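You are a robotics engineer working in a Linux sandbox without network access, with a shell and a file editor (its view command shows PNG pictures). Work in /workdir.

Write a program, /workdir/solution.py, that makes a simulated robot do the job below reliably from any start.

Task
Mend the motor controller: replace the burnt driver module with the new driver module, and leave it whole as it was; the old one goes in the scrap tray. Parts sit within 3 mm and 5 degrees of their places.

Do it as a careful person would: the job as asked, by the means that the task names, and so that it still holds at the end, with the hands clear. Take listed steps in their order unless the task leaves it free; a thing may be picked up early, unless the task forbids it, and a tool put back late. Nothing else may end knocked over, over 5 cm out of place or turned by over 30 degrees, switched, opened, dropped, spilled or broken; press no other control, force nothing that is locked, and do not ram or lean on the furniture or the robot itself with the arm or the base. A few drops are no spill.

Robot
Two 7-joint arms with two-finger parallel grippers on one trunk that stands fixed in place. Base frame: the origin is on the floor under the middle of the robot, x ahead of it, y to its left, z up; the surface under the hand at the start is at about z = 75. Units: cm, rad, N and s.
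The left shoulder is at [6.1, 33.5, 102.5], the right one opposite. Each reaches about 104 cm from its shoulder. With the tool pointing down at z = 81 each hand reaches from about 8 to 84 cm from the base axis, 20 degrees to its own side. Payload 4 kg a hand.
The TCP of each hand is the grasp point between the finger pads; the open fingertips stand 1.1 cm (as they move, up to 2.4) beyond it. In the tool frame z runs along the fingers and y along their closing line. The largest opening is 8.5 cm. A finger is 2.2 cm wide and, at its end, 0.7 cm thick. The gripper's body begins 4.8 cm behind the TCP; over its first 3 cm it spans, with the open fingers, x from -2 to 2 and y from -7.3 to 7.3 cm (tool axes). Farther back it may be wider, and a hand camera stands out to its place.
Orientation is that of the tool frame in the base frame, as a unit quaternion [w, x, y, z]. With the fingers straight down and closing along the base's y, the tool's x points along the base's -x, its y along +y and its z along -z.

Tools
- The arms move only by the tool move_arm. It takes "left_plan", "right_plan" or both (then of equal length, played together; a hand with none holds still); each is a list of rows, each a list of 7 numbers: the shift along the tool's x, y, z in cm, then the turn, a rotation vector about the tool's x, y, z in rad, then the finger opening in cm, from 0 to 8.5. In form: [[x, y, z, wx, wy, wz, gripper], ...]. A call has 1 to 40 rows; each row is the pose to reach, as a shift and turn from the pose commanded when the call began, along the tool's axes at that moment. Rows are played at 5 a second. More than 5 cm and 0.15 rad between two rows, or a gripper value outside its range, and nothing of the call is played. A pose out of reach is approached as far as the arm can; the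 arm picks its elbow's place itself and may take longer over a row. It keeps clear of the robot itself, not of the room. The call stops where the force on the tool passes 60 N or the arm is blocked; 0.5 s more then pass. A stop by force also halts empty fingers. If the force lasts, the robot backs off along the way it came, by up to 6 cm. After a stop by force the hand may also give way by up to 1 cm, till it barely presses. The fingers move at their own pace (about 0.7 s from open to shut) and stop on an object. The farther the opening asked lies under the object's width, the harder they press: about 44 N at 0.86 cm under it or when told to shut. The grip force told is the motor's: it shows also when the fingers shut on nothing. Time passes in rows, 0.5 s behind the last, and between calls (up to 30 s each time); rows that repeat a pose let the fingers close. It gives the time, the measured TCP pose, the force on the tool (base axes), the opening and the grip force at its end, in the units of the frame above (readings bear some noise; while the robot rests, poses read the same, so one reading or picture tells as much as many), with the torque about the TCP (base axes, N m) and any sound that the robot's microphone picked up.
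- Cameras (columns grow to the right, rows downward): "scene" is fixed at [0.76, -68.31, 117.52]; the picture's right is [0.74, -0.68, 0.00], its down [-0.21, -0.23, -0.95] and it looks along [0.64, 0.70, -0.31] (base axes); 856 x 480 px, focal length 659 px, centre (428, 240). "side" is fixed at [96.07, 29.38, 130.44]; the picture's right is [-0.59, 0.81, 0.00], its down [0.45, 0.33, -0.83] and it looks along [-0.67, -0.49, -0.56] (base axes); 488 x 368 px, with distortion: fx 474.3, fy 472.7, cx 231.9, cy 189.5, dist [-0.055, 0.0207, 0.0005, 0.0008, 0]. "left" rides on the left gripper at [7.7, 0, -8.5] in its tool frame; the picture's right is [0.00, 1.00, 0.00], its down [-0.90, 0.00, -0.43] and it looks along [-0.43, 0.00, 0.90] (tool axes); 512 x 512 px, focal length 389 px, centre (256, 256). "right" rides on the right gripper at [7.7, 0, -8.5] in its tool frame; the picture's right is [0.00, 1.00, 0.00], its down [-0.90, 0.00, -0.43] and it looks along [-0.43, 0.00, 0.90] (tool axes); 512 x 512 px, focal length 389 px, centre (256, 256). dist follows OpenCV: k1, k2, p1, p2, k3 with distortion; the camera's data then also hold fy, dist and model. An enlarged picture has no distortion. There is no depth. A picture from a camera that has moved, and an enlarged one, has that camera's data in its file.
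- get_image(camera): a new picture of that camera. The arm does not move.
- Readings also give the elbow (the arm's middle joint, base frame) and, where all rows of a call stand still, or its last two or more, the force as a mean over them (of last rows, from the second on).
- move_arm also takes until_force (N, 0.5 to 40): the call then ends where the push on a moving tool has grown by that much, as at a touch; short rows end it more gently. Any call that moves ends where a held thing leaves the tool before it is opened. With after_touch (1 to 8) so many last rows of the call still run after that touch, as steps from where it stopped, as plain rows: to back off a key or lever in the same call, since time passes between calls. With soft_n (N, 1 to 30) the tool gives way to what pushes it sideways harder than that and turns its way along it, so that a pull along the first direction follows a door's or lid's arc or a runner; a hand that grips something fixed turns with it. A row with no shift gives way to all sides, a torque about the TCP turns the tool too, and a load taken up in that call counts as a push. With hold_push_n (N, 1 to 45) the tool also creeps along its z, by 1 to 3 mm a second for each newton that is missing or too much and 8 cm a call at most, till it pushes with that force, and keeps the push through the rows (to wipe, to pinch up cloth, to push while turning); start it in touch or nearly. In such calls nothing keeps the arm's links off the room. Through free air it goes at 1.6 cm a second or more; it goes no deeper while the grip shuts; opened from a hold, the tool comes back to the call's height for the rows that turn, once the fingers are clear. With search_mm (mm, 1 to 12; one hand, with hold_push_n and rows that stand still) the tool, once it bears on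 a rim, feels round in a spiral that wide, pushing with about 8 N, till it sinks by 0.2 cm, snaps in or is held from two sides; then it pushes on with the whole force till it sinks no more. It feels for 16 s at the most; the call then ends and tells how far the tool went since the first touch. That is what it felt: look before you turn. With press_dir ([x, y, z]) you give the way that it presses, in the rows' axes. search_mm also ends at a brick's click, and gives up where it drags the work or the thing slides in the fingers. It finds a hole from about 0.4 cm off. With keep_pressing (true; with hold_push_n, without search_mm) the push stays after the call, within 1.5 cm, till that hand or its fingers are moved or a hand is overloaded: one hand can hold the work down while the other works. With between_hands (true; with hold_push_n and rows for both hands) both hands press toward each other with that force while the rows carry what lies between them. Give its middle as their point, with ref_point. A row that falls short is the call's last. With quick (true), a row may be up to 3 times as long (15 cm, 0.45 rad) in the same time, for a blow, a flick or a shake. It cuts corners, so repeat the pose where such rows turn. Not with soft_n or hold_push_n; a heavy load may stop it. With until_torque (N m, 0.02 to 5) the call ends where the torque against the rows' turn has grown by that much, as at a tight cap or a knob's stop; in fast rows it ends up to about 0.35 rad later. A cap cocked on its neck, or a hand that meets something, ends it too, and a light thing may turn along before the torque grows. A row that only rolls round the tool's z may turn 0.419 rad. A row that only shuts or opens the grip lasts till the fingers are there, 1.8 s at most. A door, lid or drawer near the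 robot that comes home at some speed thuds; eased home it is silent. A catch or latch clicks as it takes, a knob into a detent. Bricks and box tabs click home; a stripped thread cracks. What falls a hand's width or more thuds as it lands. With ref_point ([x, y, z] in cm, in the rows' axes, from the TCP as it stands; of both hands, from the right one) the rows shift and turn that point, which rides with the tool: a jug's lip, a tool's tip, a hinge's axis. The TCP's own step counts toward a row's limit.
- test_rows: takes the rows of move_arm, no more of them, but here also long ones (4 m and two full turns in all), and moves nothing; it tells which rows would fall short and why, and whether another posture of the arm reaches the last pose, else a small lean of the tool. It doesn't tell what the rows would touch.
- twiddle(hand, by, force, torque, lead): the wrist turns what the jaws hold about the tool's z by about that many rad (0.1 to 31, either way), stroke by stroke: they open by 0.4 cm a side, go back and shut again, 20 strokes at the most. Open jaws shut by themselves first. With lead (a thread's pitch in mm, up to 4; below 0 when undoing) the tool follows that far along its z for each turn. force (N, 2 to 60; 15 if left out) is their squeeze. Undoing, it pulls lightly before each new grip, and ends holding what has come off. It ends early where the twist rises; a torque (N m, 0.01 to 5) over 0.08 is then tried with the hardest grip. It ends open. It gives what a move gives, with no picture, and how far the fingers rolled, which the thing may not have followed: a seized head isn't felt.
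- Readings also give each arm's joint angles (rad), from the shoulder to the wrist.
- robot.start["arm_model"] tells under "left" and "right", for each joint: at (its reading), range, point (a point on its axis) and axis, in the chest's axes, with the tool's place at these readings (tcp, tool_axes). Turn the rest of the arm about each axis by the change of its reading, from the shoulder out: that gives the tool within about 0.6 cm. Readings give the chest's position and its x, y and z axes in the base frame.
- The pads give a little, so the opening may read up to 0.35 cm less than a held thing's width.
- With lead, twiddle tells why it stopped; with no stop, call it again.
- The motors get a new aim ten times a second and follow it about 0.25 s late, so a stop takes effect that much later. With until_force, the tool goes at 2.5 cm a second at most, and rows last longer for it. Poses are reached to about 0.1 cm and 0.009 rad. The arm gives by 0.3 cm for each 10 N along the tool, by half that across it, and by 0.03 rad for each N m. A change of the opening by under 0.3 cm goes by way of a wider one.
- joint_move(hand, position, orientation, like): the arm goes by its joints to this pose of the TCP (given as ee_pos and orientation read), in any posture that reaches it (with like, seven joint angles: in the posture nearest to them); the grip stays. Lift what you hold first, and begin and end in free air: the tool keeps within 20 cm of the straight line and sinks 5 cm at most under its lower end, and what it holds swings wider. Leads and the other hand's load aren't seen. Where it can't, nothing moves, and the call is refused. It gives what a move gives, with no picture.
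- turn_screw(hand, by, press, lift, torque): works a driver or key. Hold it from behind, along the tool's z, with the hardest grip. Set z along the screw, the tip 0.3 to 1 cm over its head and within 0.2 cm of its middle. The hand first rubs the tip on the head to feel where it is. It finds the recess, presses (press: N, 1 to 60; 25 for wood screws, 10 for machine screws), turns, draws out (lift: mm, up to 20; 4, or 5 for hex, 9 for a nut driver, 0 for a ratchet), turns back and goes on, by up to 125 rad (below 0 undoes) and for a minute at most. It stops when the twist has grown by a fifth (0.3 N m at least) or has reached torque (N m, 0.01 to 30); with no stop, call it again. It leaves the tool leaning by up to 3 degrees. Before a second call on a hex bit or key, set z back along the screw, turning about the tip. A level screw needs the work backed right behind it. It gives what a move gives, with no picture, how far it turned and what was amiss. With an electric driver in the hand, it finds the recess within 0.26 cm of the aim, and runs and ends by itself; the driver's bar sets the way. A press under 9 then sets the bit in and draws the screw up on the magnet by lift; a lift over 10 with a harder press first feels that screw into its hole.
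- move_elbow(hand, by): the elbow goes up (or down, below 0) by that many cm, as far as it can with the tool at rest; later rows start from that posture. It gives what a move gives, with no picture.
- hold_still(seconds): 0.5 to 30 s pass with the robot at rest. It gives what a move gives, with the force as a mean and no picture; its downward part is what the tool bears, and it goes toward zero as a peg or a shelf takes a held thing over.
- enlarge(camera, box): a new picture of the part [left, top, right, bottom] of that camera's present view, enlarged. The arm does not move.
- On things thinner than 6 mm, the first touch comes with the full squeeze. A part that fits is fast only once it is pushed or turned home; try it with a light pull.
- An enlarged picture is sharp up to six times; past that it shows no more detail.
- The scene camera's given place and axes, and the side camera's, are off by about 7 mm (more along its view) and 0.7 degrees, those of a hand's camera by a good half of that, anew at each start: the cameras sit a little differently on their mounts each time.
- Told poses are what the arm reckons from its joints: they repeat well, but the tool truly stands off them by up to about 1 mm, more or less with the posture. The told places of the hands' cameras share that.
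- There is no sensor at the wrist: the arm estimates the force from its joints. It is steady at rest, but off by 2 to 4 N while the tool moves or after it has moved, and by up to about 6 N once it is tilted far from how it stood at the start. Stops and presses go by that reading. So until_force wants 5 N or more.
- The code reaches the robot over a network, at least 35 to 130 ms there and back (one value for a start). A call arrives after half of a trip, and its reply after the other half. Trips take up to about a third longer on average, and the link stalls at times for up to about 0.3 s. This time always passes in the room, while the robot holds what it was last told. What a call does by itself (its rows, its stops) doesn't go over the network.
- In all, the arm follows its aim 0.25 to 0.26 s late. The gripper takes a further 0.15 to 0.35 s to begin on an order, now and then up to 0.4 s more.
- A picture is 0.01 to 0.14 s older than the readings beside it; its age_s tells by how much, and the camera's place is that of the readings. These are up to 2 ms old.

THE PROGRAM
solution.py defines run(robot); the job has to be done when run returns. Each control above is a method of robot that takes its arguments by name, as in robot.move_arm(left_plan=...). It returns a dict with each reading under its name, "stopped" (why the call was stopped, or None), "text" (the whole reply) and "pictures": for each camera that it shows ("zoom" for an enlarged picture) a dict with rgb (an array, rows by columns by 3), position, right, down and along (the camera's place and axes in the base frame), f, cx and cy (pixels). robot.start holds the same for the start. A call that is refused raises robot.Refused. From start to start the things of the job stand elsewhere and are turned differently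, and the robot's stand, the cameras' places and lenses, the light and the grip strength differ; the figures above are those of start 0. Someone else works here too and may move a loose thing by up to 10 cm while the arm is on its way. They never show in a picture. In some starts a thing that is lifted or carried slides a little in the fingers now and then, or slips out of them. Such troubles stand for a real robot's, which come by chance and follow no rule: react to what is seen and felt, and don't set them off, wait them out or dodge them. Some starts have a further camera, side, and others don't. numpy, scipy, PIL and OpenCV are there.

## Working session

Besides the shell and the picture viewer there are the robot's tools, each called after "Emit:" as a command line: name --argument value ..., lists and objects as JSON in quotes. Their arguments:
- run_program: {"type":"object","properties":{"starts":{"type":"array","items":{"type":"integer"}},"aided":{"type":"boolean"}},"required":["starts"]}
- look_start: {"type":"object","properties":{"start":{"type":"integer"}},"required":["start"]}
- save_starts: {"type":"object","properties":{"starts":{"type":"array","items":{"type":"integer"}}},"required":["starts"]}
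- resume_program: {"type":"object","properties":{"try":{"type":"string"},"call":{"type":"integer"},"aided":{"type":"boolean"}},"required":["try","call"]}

Start 0 reads:
clock: 0.0
left_ee_pos: [52.52, 13.95, 102.09]
left_orientation: [0.0, 0.001, 1.0, 0.0]
left_ft_force: [0.0, 0.0, 0.0]
left_wrist_torque: [0.0, 0.0, 0.0]
left_finger_gap: 8.53
left_gripper_force: 0.1
left_joint angles: [0.101, 0.531, -0.489, 1.292, 0.244, 1.377, 2.562]
left_elbow: [27.0, 31.48, 138.89]
right_ee_pos: [43.46, -32.65, 106.14]
right_orientation: [0.0, 0.001, 1.0, 0.001]
right_ft_force: [0.0, 0.0, 0.0]
right_wrist_torque: [0.0, 0.0, 0.0]
right_finger_gap: 8.53
right_gripper_force: 0.0
right_joint angles: [-0.927, 0.639, -1.616, 1.604, 0.637, 1.571, 2.44]
right_elbow: [19.82, -53.41, 136.7]
chest position: [-0.0, -0.0, 102.48]
chest axes: [[1.0, -0.0004, 0.0], [0.0004, 1.0, 0.0], [0.0, 0.0, 1.0]]
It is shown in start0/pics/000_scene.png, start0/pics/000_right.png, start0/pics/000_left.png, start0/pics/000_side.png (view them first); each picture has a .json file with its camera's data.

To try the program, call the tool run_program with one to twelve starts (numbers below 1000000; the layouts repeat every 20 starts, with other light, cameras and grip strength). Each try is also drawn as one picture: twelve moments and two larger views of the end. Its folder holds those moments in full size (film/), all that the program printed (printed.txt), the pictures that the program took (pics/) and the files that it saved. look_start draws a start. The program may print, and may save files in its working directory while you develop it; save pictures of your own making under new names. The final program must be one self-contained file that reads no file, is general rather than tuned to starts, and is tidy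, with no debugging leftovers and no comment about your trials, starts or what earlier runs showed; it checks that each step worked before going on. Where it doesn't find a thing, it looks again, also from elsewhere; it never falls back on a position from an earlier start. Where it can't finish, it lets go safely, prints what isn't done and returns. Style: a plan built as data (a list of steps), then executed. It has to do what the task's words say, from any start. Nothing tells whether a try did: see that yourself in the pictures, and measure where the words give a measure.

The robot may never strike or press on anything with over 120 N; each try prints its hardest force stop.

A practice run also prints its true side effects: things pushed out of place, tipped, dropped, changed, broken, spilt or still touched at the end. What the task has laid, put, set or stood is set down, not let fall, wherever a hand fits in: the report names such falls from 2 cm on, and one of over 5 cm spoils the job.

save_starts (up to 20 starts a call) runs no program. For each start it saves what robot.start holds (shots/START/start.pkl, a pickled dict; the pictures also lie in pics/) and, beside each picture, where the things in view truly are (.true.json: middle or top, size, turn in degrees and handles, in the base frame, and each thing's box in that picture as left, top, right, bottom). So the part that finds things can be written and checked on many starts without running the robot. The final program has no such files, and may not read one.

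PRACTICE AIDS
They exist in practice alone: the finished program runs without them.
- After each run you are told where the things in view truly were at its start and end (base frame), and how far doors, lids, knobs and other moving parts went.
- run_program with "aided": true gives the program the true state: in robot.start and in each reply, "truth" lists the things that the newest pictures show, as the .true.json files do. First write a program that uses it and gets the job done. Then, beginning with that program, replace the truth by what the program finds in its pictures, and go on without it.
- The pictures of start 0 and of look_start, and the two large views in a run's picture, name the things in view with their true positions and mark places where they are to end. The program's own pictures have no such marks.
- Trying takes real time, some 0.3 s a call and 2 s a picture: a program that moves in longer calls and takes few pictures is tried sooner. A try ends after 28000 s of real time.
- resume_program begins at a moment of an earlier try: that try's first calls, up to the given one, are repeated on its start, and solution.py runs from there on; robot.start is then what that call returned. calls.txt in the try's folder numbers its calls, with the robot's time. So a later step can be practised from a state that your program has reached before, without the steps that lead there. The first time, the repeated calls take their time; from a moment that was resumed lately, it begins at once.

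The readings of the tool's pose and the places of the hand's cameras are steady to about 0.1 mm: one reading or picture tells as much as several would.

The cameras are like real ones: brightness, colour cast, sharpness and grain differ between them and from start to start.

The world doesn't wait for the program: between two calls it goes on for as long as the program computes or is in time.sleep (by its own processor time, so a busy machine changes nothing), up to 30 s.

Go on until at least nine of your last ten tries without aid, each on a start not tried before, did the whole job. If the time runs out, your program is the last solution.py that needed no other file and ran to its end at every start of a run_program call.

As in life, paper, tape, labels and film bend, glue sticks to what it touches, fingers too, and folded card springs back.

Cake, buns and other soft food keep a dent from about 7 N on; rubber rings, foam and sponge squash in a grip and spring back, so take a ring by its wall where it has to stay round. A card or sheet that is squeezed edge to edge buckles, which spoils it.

```bash
cd /workdir; ls -laR . | head -50; for f in start0/pics/*.json; do echo $f; cat $f; echo; done; nproc; python3 -c "import cv2, scipy, numpy; print(cv2.__version__, scipy.__version__, numpy.__version__)"
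```

```text
.:
total 16
drwxr-xr-x  4 agent agent 4096 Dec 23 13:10 .
drwxr-xr-x 22 root  root  4096 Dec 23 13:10 ..
drwxr-xr-x  2 agent agent 4096 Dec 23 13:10 pics
drwxr-xr-x  3 agent agent 4096 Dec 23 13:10 start0

./pics:
total 8
drwxr-xr-x 2 agent agent 4096 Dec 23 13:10 .
drwxr-xr-x 4 agent agent 4096 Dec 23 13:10 ..

./start0:
total 12
drwxr-xr-x 3 agent agent 4096 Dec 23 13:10 .
drwxr-xr-x 4 agent agent 4096 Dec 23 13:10 ..
drwxr-xr-x 2 agent agent 4096 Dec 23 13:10 pics

./start0/pics:
total 1864
drwxr-xr-x 2 agent agent   4096 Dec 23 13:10 .
drwxr-xr-x 3 agent agent   4096 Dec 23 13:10 ..
-rw-r--r-- 1 agent agent    192 Jan  1  1970 000_left.json
-rw-r--r-- 1 agent agent 430678 Jan  1  1970 000_left.png
-rw-r--r-- 1 agent agent    194 Jan  1  1970 000_right.json
-rw-r--r-- 1 agent agent 397376 Jan  1  1970 000_right.png
-rw-r--r-- 1 agent agent    194 Jan  1  1970 000_scene.json
-rw-r--r-- 1 agent agent 729173 Jan  1  1970 000_scene.png
-rw-r--r-- 1 agent agent    273 Jan  1  1970 000_side.json
-rw-r--r-- 1 agent agent 314580 Jan  1  1970 000_side.png
start0/pics/000_left.json
{"position": [44.8, 13.97, 110.58], "right": [0.0004, 1.0, 0.0006], "down": [0.9023, -0.0007, 0.4311], "along": [0.4311, 0.0004, -0.9023], "f": 388.9, "cx": 256.0, "cy": 256.0, "age_s": 0.042}
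start0/pics/000_right.json
{"position": [35.78, -32.64, 114.57], "right": [0.0008, 1.0, 0.0027], "down": [0.9023, -0.0019, 0.4311], "along": [0.4311, 0.0021, -0.9023], "f": 388.9, "cx": 256.0, "cy": 256.0, "age_s": 0.036}
start0/pics/000_scene.json
{"position": [0.76, -68.31, 117.52], "right": [0.7351, -0.678, 0.0], "down": [-0.2119, -0.2297, -0.9499], "along": [0.644, 0.6982, -0.3125], "f": 659.4, "cx": 428.0, "cy": 240.0, "age_s": 0.064}
start0/pics/000_side.json
{"position": [96.07, 29.38, 130.44], "right": [-0.5882, 0.8088, 0.0], "down": [0.4507, 0.3278, -0.8303], "along": [-0.6715, -0.4883, -0.5573], "f": 474.3, "cx": 231.9, "cy": 189.5, "fy": 472.7, "dist": [-0.055, 0.0207, 0.0005, 0.0008, 0], "model": "radial", "age_s": 0.082}
2
4.12.0 1.16.1 2.3.5
```

View /workdir/start0/pics/000_scene.png

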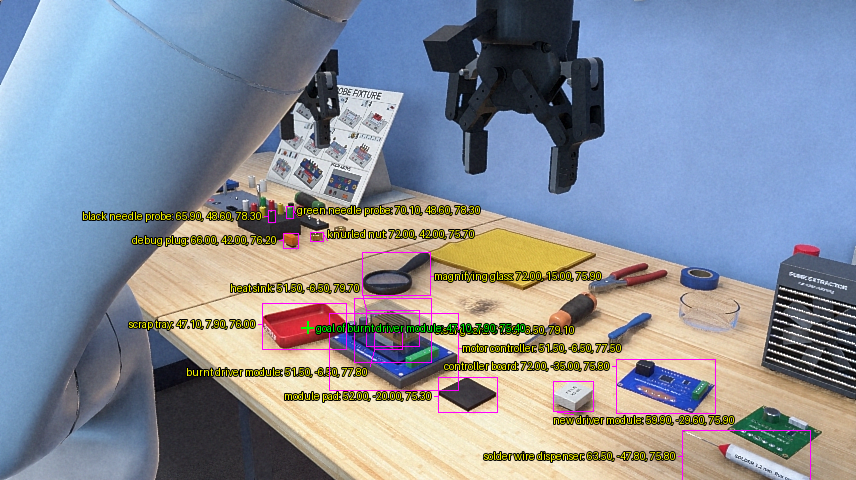

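View /workdir/start0/pics/000_right.png

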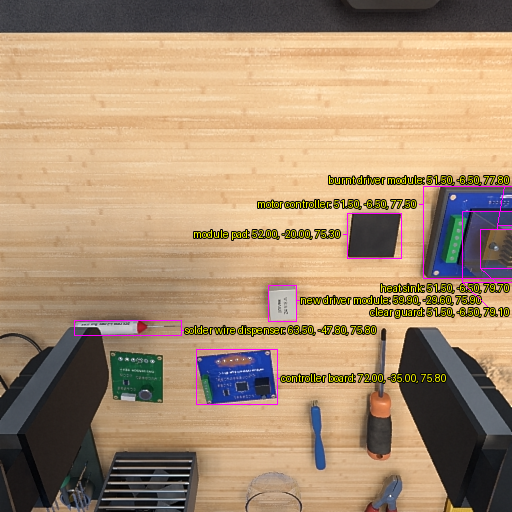

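View /workdir/start0/pics/000_left.png

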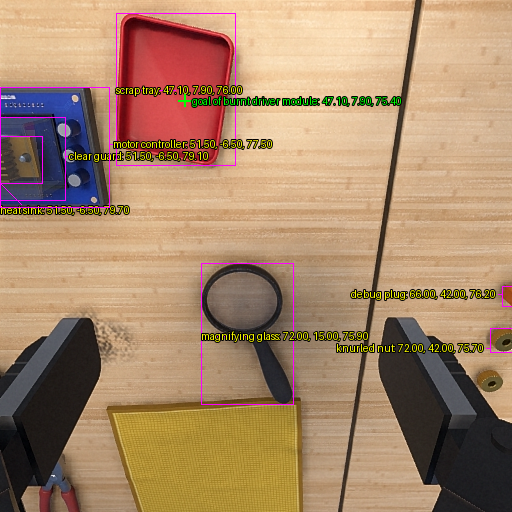

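View /workdir/start0/pics/000_side.png

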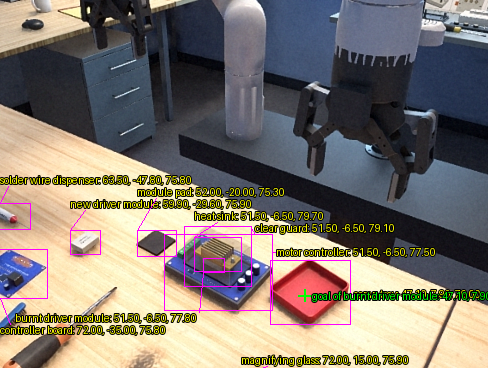

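Emit:
save_starts --starts '[0,1,2,3,4,5,6,7,8,9,10,11,12,13,14,15,16,17,18,19]'

```text
shots/0: start.pkl, pics/000_scene.true.json, pics/000_right.true.json, pics/000_left.true.json, pics/000_side.true.json
shots/1: start.pkl, pics/000_scene.true.json, pics/000_right.true.json, pics/000_left.true.json, pics/000_side.true.json
shots/2: start.pkl, pics/000_scene.true.json, pics/000_right.true.json, pics/000_left.true.json, pics/000_side.true.json
shots/3: start.pkl, pics/000_scene.true.json, pics/000_right.true.json, pics/000_left.true.json, pics/000_side.true.json
shots/4: start.pkl, pics/000_scene.true.json, pics/000_right.true.json, pics/000_left.true.json, pics/000_side.true.json
shots/5: start.pkl, pics/000_scene.true.json, pics/000_right.true.json, pics/000_left.true.json, pics/000_side.true.json
shots/6: start.pkl, pics/000_scene.true.json, pics/000_right.true.json, pics/000_left.true.json, pics/000_side.true.json
shots/7: start.pkl, pics/000_scene.true.json, pics/000_right.true.json, pics/000_left.true.json, pics/000_side.true.json
shots/8: start.pkl, pics/000_scene.true.json, pics/000_right.true.json, pics/000_left.true.json, pics/000_side.true.json
shots/9: start.pkl, pics/000_scene.true.json, pics/000_right.true.json, pics/000_left.true.json, pics/000_side.true.json
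shots/10: start.pkl, pics/000_scene.true.json, pics/000_right.true.json, pics/000_left.true.json, pics/000_side.true.json
shots/11: start.pkl, pics/000_scene.true.json, pics/000_right.true.json, pics/000_left.true.json, pics/000_side.true.json
shots/12: start.pkl, pics/000_scene.true.json, pics/000_right.true.json, pics/000_left.true.json, pics/000_side.true.json
shots/13: start.pkl, pics/000_scene.true.json, pics/000_right.true.json, pics/000_left.true.json, pics/000_side.true.json
shots/14: start.pkl, pics/000_scene.true.json, pics/000_right.true.json, pics/000_left.true.json, pics/000_side.true.json
shots/15: start.pkl, pics/000_scene.true.json, pics/000_right.true.json, pics/000_left.true.json, pics/000_side.true.json
shots/16: start.pkl, pics/000_scene.true.json, pics/000_right.true.json, pics/000_left.true.json, pics/000_side.true.json
shots/17: start.pkl, pics/000_scene.true.json, pics/000_right.true.json, pics/000_left.true.json, pics/000_side.true.json
shots/18: start.pkl, pics/000_scene.true.json, pics/000_right.true.json, pics/000_left.true.json, pics/000_side.true.json
shots/19: start.pkl, pics/000_scene.true.json, pics/000_right.true.json, pics/000_left.true.json, pics/000_side.true.json
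```

```bash
cd /workdir; ls shots/0 shots/0/pics; cat shots/0/pics/000_scene.true.json; echo; python3 -c "
import pickle
d=pickle.load(open('shots/0/start.pkl','rb'))
for k,v in d.items():
    if k!='pictures': print(k, v)
    else:
        for c,p in v.items(): print(c,{a:(b if a!='rgb' else b.shape) for a,b in p.items()})
"
```

```text
shots/0:
pics
start.pkl

shots/0/pics:
000_left.json
000_left.png
000_left.true.json
000_right.json
000_right.png
000_right.true.json
000_scene.json
000_scene.png
000_scene.true.json
000_side.json
000_side.png
000_side.true.json
{"time_s": 0.0, "things": [{"name": "heat sink", "centre": [51.5, -6.5, 79.7], "size": [7.2, 3.2, 2.1], "yaw": -90.0, "tilt": 0, "foot_top_z": [78.7, 80.8], "box": [366, 310, 419, 346]}, {"name": "new driver module", "centre": [59.9, -29.6, 75.9], "size": [4.0, 3.0, 1.8], "yaw": -176.0, "tilt": 0, "foot_top_z": [75.0, 76.7], "box": [553, 381, 593, 411]}, {"name": "clear guard", "centre": [51.5, -6.5, 79.1], "size": [9.0, 5.6, 4.5], "yaw": -90.0, "tilt": 0, "foot_top_z": [76.9, 81.4], "box": [354, 298, 431, 362]}, {"name": "burnt driver module", "centre": [51.5, -6.5, 77.8], "size": [4.0, 3.0, 1.8], "yaw": -90.0, "tilt": 0, "foot_top_z": [76.9, 78.7], "box": [374, 332, 402, 349]}, {"name": "scrap", "top": [47.1, 7.9, 75.4], "size": [7.9, 9.4], "yaw": -101.0}, {"name": "scrap tray", "centre": [47.1, 7.9, 76.0], "size": [8.5, 10.0, 2.0], "yaw": -101.0, "tilt": 0, "foot_top_z": [75.0, 77.0], "box": [262, 303, 346, 349]}, {"name": "magnifying glass", "centre": [72.0, 15.0, 75.9], "size": [19.0, 8.3, 1.8], "yaw": -160.0, "tilt": 0, "foot_top_z": [75.0, 76.8], "handles": [[76.5, 16.6, 75.9]], "box": [362, 252, 430, 295]}, {"name": "motor controller", "centre": [51.5, -6.5, 77.5], "size": [15.0, 10.0, 5.0], "yaw": -90.0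, "tilt": 0, "foot_top_z": [75.0, 80.0], "box": [329, 313, 458, 390]}, {"name": "module pad", "centre": [52.0, -20.0, 75.3], "size": [5.0, 5.0, 0.6], "yaw": -90.0, "tilt": 0, "foot_top_z": [75.0, 75.6], "box": [438, 377, 497, 412]}, {"name": "debug plug", "centre": [66.0, 42.0, 76.2], "size": [3.2, 1.4, 2.4], "yaw": -90.0, "tilt": 0, "foot_top_z": [75.0, 77.3], "box": [283, 233, 298, 248]}, {"name": "solder wire dispenser", "centre": [63.5, -47.8, 75.8], "size": [1.6, 1.6, 12.5], "yaw": 2.0, "tilt": 90, "foot_top_z": [74.7, 76.9], "box": [682, 430, 810, 480]}, {"name": "controller board", "centre": [72.0, -35.0, 75.8], "size": [9.4, 8.0, 1.7], "yaw": -83.0, "tilt": 0, "foot_top_z": [75.0, 76.7], "box": [616, 359, 715, 413]}, {"name": "knurled nut", "centre": [72.0, 42.0, 75.7], "size": [2.4, 2.4, 1.4], "yaw": -90.0, "tilt": 0, "foot_top_z": [75.0, 76.4], "box": [310, 232, 323, 241]}, {"name": "black needle probe", "centre": [65.9, 48.6, 78.3], "size": [1.2, 1.2, 5.4], "yaw": -90.0, "tilt": 0, "foot_top_z": [75.6, 81.0], "box": [268, 210, 275, 222]}, {"name": "green needle probe", "centre": [70.1, 48.6, 78.3], "size": [1.2, 1.2, 5.4], "yaw": -90.0, "tilt": 0, "foot_top_z": [75.6, 81.0], "box": [286, 206, 293, 218]}]}
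stopped None
text clock: 0.0
left_ee_pos: [52.52, 13.95, 102.09]
left_orientation: [0.0, 0.001, 1.0, 0.0]
left_ft_force: [0.0, 0.0, 0.0]
left_wrist_torque: [0.0, 0.0, 0.0]
left_finger_gap: 8.53
left_gripper_force: 0.1
left_joint angles: [0.101, 0.531, -0.489, 1.292, 0.244, 1.377, 2.562]
left_elbow: [27.0, 31.48, 138.89]
right_ee_pos: [43.46, -32.65, 106.14]
right_orientation: [0.0, 0.001, 1.0, 0.001]
right_ft_force: [0.0, 0.0, 0.0]
right_wrist_torque: [0.0, 0.0, 0.0]
right_finger_gap: 8.53
right_gripper_force: 0.0
right_joint angles: [-0.927, 0.639, -1.616, 1.604, 0.637, 1.571, 2.44]
right_elbow: [19.82, -53.41, 136.7]
chest position: [-0.0, -0.0, 102.48]
chest axes: [[1.0, -0.0004, 0.0], [0.0004, 1.0, 0.0], [0.0, 0.0, 1.0]]
clock 0.0
left_ee_pos [52.52, 13.95, 102.09]
left_orientation [0.0, 0.001, 1.0, 0.0]
left_ft_force [0.0, 0.0, 0.0]
left_wrist_torque [0.0, 0.0, 0.0]
left_finger_gap 8.53
left_gripper_force 0.1
left_joint angles [0.101, 0.531, -0.489, 1.292, 0.244, 1.377, 2.562]
left_elbow [27.0, 31.48, 138.89]
right_ee_pos [43.46, -32.65, 106.14]
right_orientation [0.0, 0.001, 1.0, 0.001]
right_ft_force [0.0, 0.0, 0.0]
right_wrist_torque [0.0, 0.0, 0.0]
right_finger_gap 8.53
right_gripper_force 0.0
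right_joint angles [-0.927, 0.639, -1.616, 1.604, 0.637, 1.571, 2.44]
right_elbow [19.82, -53.41, 136.7]
chest position [-0.0, -0.0, 102.48]
chest axes [[1.0, -0.0004, 0.0], [0.0004, 1.0, 0.0], [0.0, 0.0, 1.0]]
scene {'position': array([  0.76, -68.31, 117.52]), 'right': array([ 0.7351, -0.678 ,  0.    ]), 'down': array([-0.2119, -0.2297, -0.9499]), 'along': array([ 0.644 ,  0.6982, -0.3125]), 'f': 659.4, 'cx': 428.0, 'cy': 240.0, 'age_s': 0.064, 'rgb': (480, 856, 3)}
right {'position': array([ 35.78, -32.64, 114.57]), 'right': array([8.0e-04, 1.0e+00, 2.7e-03]), 'down': array([ 0.9023, -0.0019,  0.4311]), 'along': array([ 0.4311,  0.0021, -0.9023]), 'f': 388.9, 'cx': 256.0, 'cy': 256.0, 'age_s': 0.036, 'rgb': (512, 512, 3)}
left {'position': array([ 44.8 ,  13.97, 110.58]), 'right': array([4.e-04, 1.e+00, 6.e-04]), 'down': array([ 9.023e-01, -7.000e-04,  4.311e-01]), 'along': array([ 4.311e-01,  4.000e-04, -9.023e-01]), 'f': 388.9, 'cx': 256.0, 'cy': 256.0, 'age_s': 0.042, 'rgb': (512, 512, 3)}
side {'position': array([ 96.07,  29.38, 130.44]), 'right': array([-0.5882,  0.8088,  0.    ]), 'down': array([ 0.4507,  0.3278, -0.8303]), 'along': array([-0.6715, -0.4883, -0.5573]), 'f': 474.3, 'cx': 231.9, 'cy': 189.5, 'fy': 472.7, 'dist': array([-0.055 ,  0.0207,  0.0005,  0.0008,  0.    ]), 'model': 'radial', 'age_s': 0.082, 'rgb': (368, 488, 3)}
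arm_model {'left': {'at': [0.10193, 0.5311, -0.48922, 1.29119, 0.24504, 1.37689, 2.56267], 'range': [[-3.05433, 3.05433], [-2.19911, 2.19911], [-3.05433, 3.05433], [0.03491, 2.53073], [-3.05433, 3.05433], [-2.04204, 2.04204], [-3.05433, 3.05433]], 'point': [[6.0, 33.0, -12.84], [6.05, 33.53, 0.0], [16.72, 33.08, 18.14], [27.01, 31.47, 36.43], [43.8, 19.72, 32.59], [52.49, 14.0, 30.55], [52.49, 13.98, 13.81]], 'axis': [[0.0, 0.0, -1.0], [0.1018, 0.9948, 0.0], [0.5039, -0.0516, 0.8622], [0.493, 0.8369, -0.238], [0.8208, -0.5381, -0.1918], [0.5482, 0.8363, 0.0001], [0.0008, -0.0004, -1.0]], 'slides': [False, False, False, False, False, False, False], 'tcp': [52.5, 13.98, -0.4], 'tool_axes': [[-1.0, 0.0013, -0.0008], [0.0013, 1.0, -0.0004], [0.0008, -0.0004, -1.0]]}, 'right': {'at': [-0.92625, 0.63792, -1.6167, 1.60308, 0.63617, 1.57115, 2.43945], 'range': [[-3.05433, 3.05433], [-2.19911, 2.19911], [-3.05433, 3.05433], [0.03491, 2.53073], [-3.05433, 3.05433], [-2.04204, 2.04204], [-3.05433, 3.05433]], 'point': [[6.0, -33.0, -12.84], [5.57, -33.32, 0.0], [12.59, -43.72, 16.9], [19.79, -53.34, 34.18], [35.39, -39.51, 34.59], [43.47, -32.67, 34.6], [43.46, -32.63, 17.86]], 'axis': [[0.0, 0.0, 1.0], [0.7993, 0.6009, 0.0], [-0.3578, 0.476, -0.8033], [-0.5189, 0.6138, 0.5949], [-0.7643, -0.6448, -0.0014], [-0.6448, 0.7643, 0.0009], [-0.0002, -0.0014, 1.0]], 'slides': [False, False, False, False, False, False, False], 'tcp': [43.47, -32.61, 3.65], 'tool_axes': [[-1.0, 0.0013, -0.0002], [0.0013, 1.0, 0.0014], [0.0002, 0.0014, -1.0]]}}
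```

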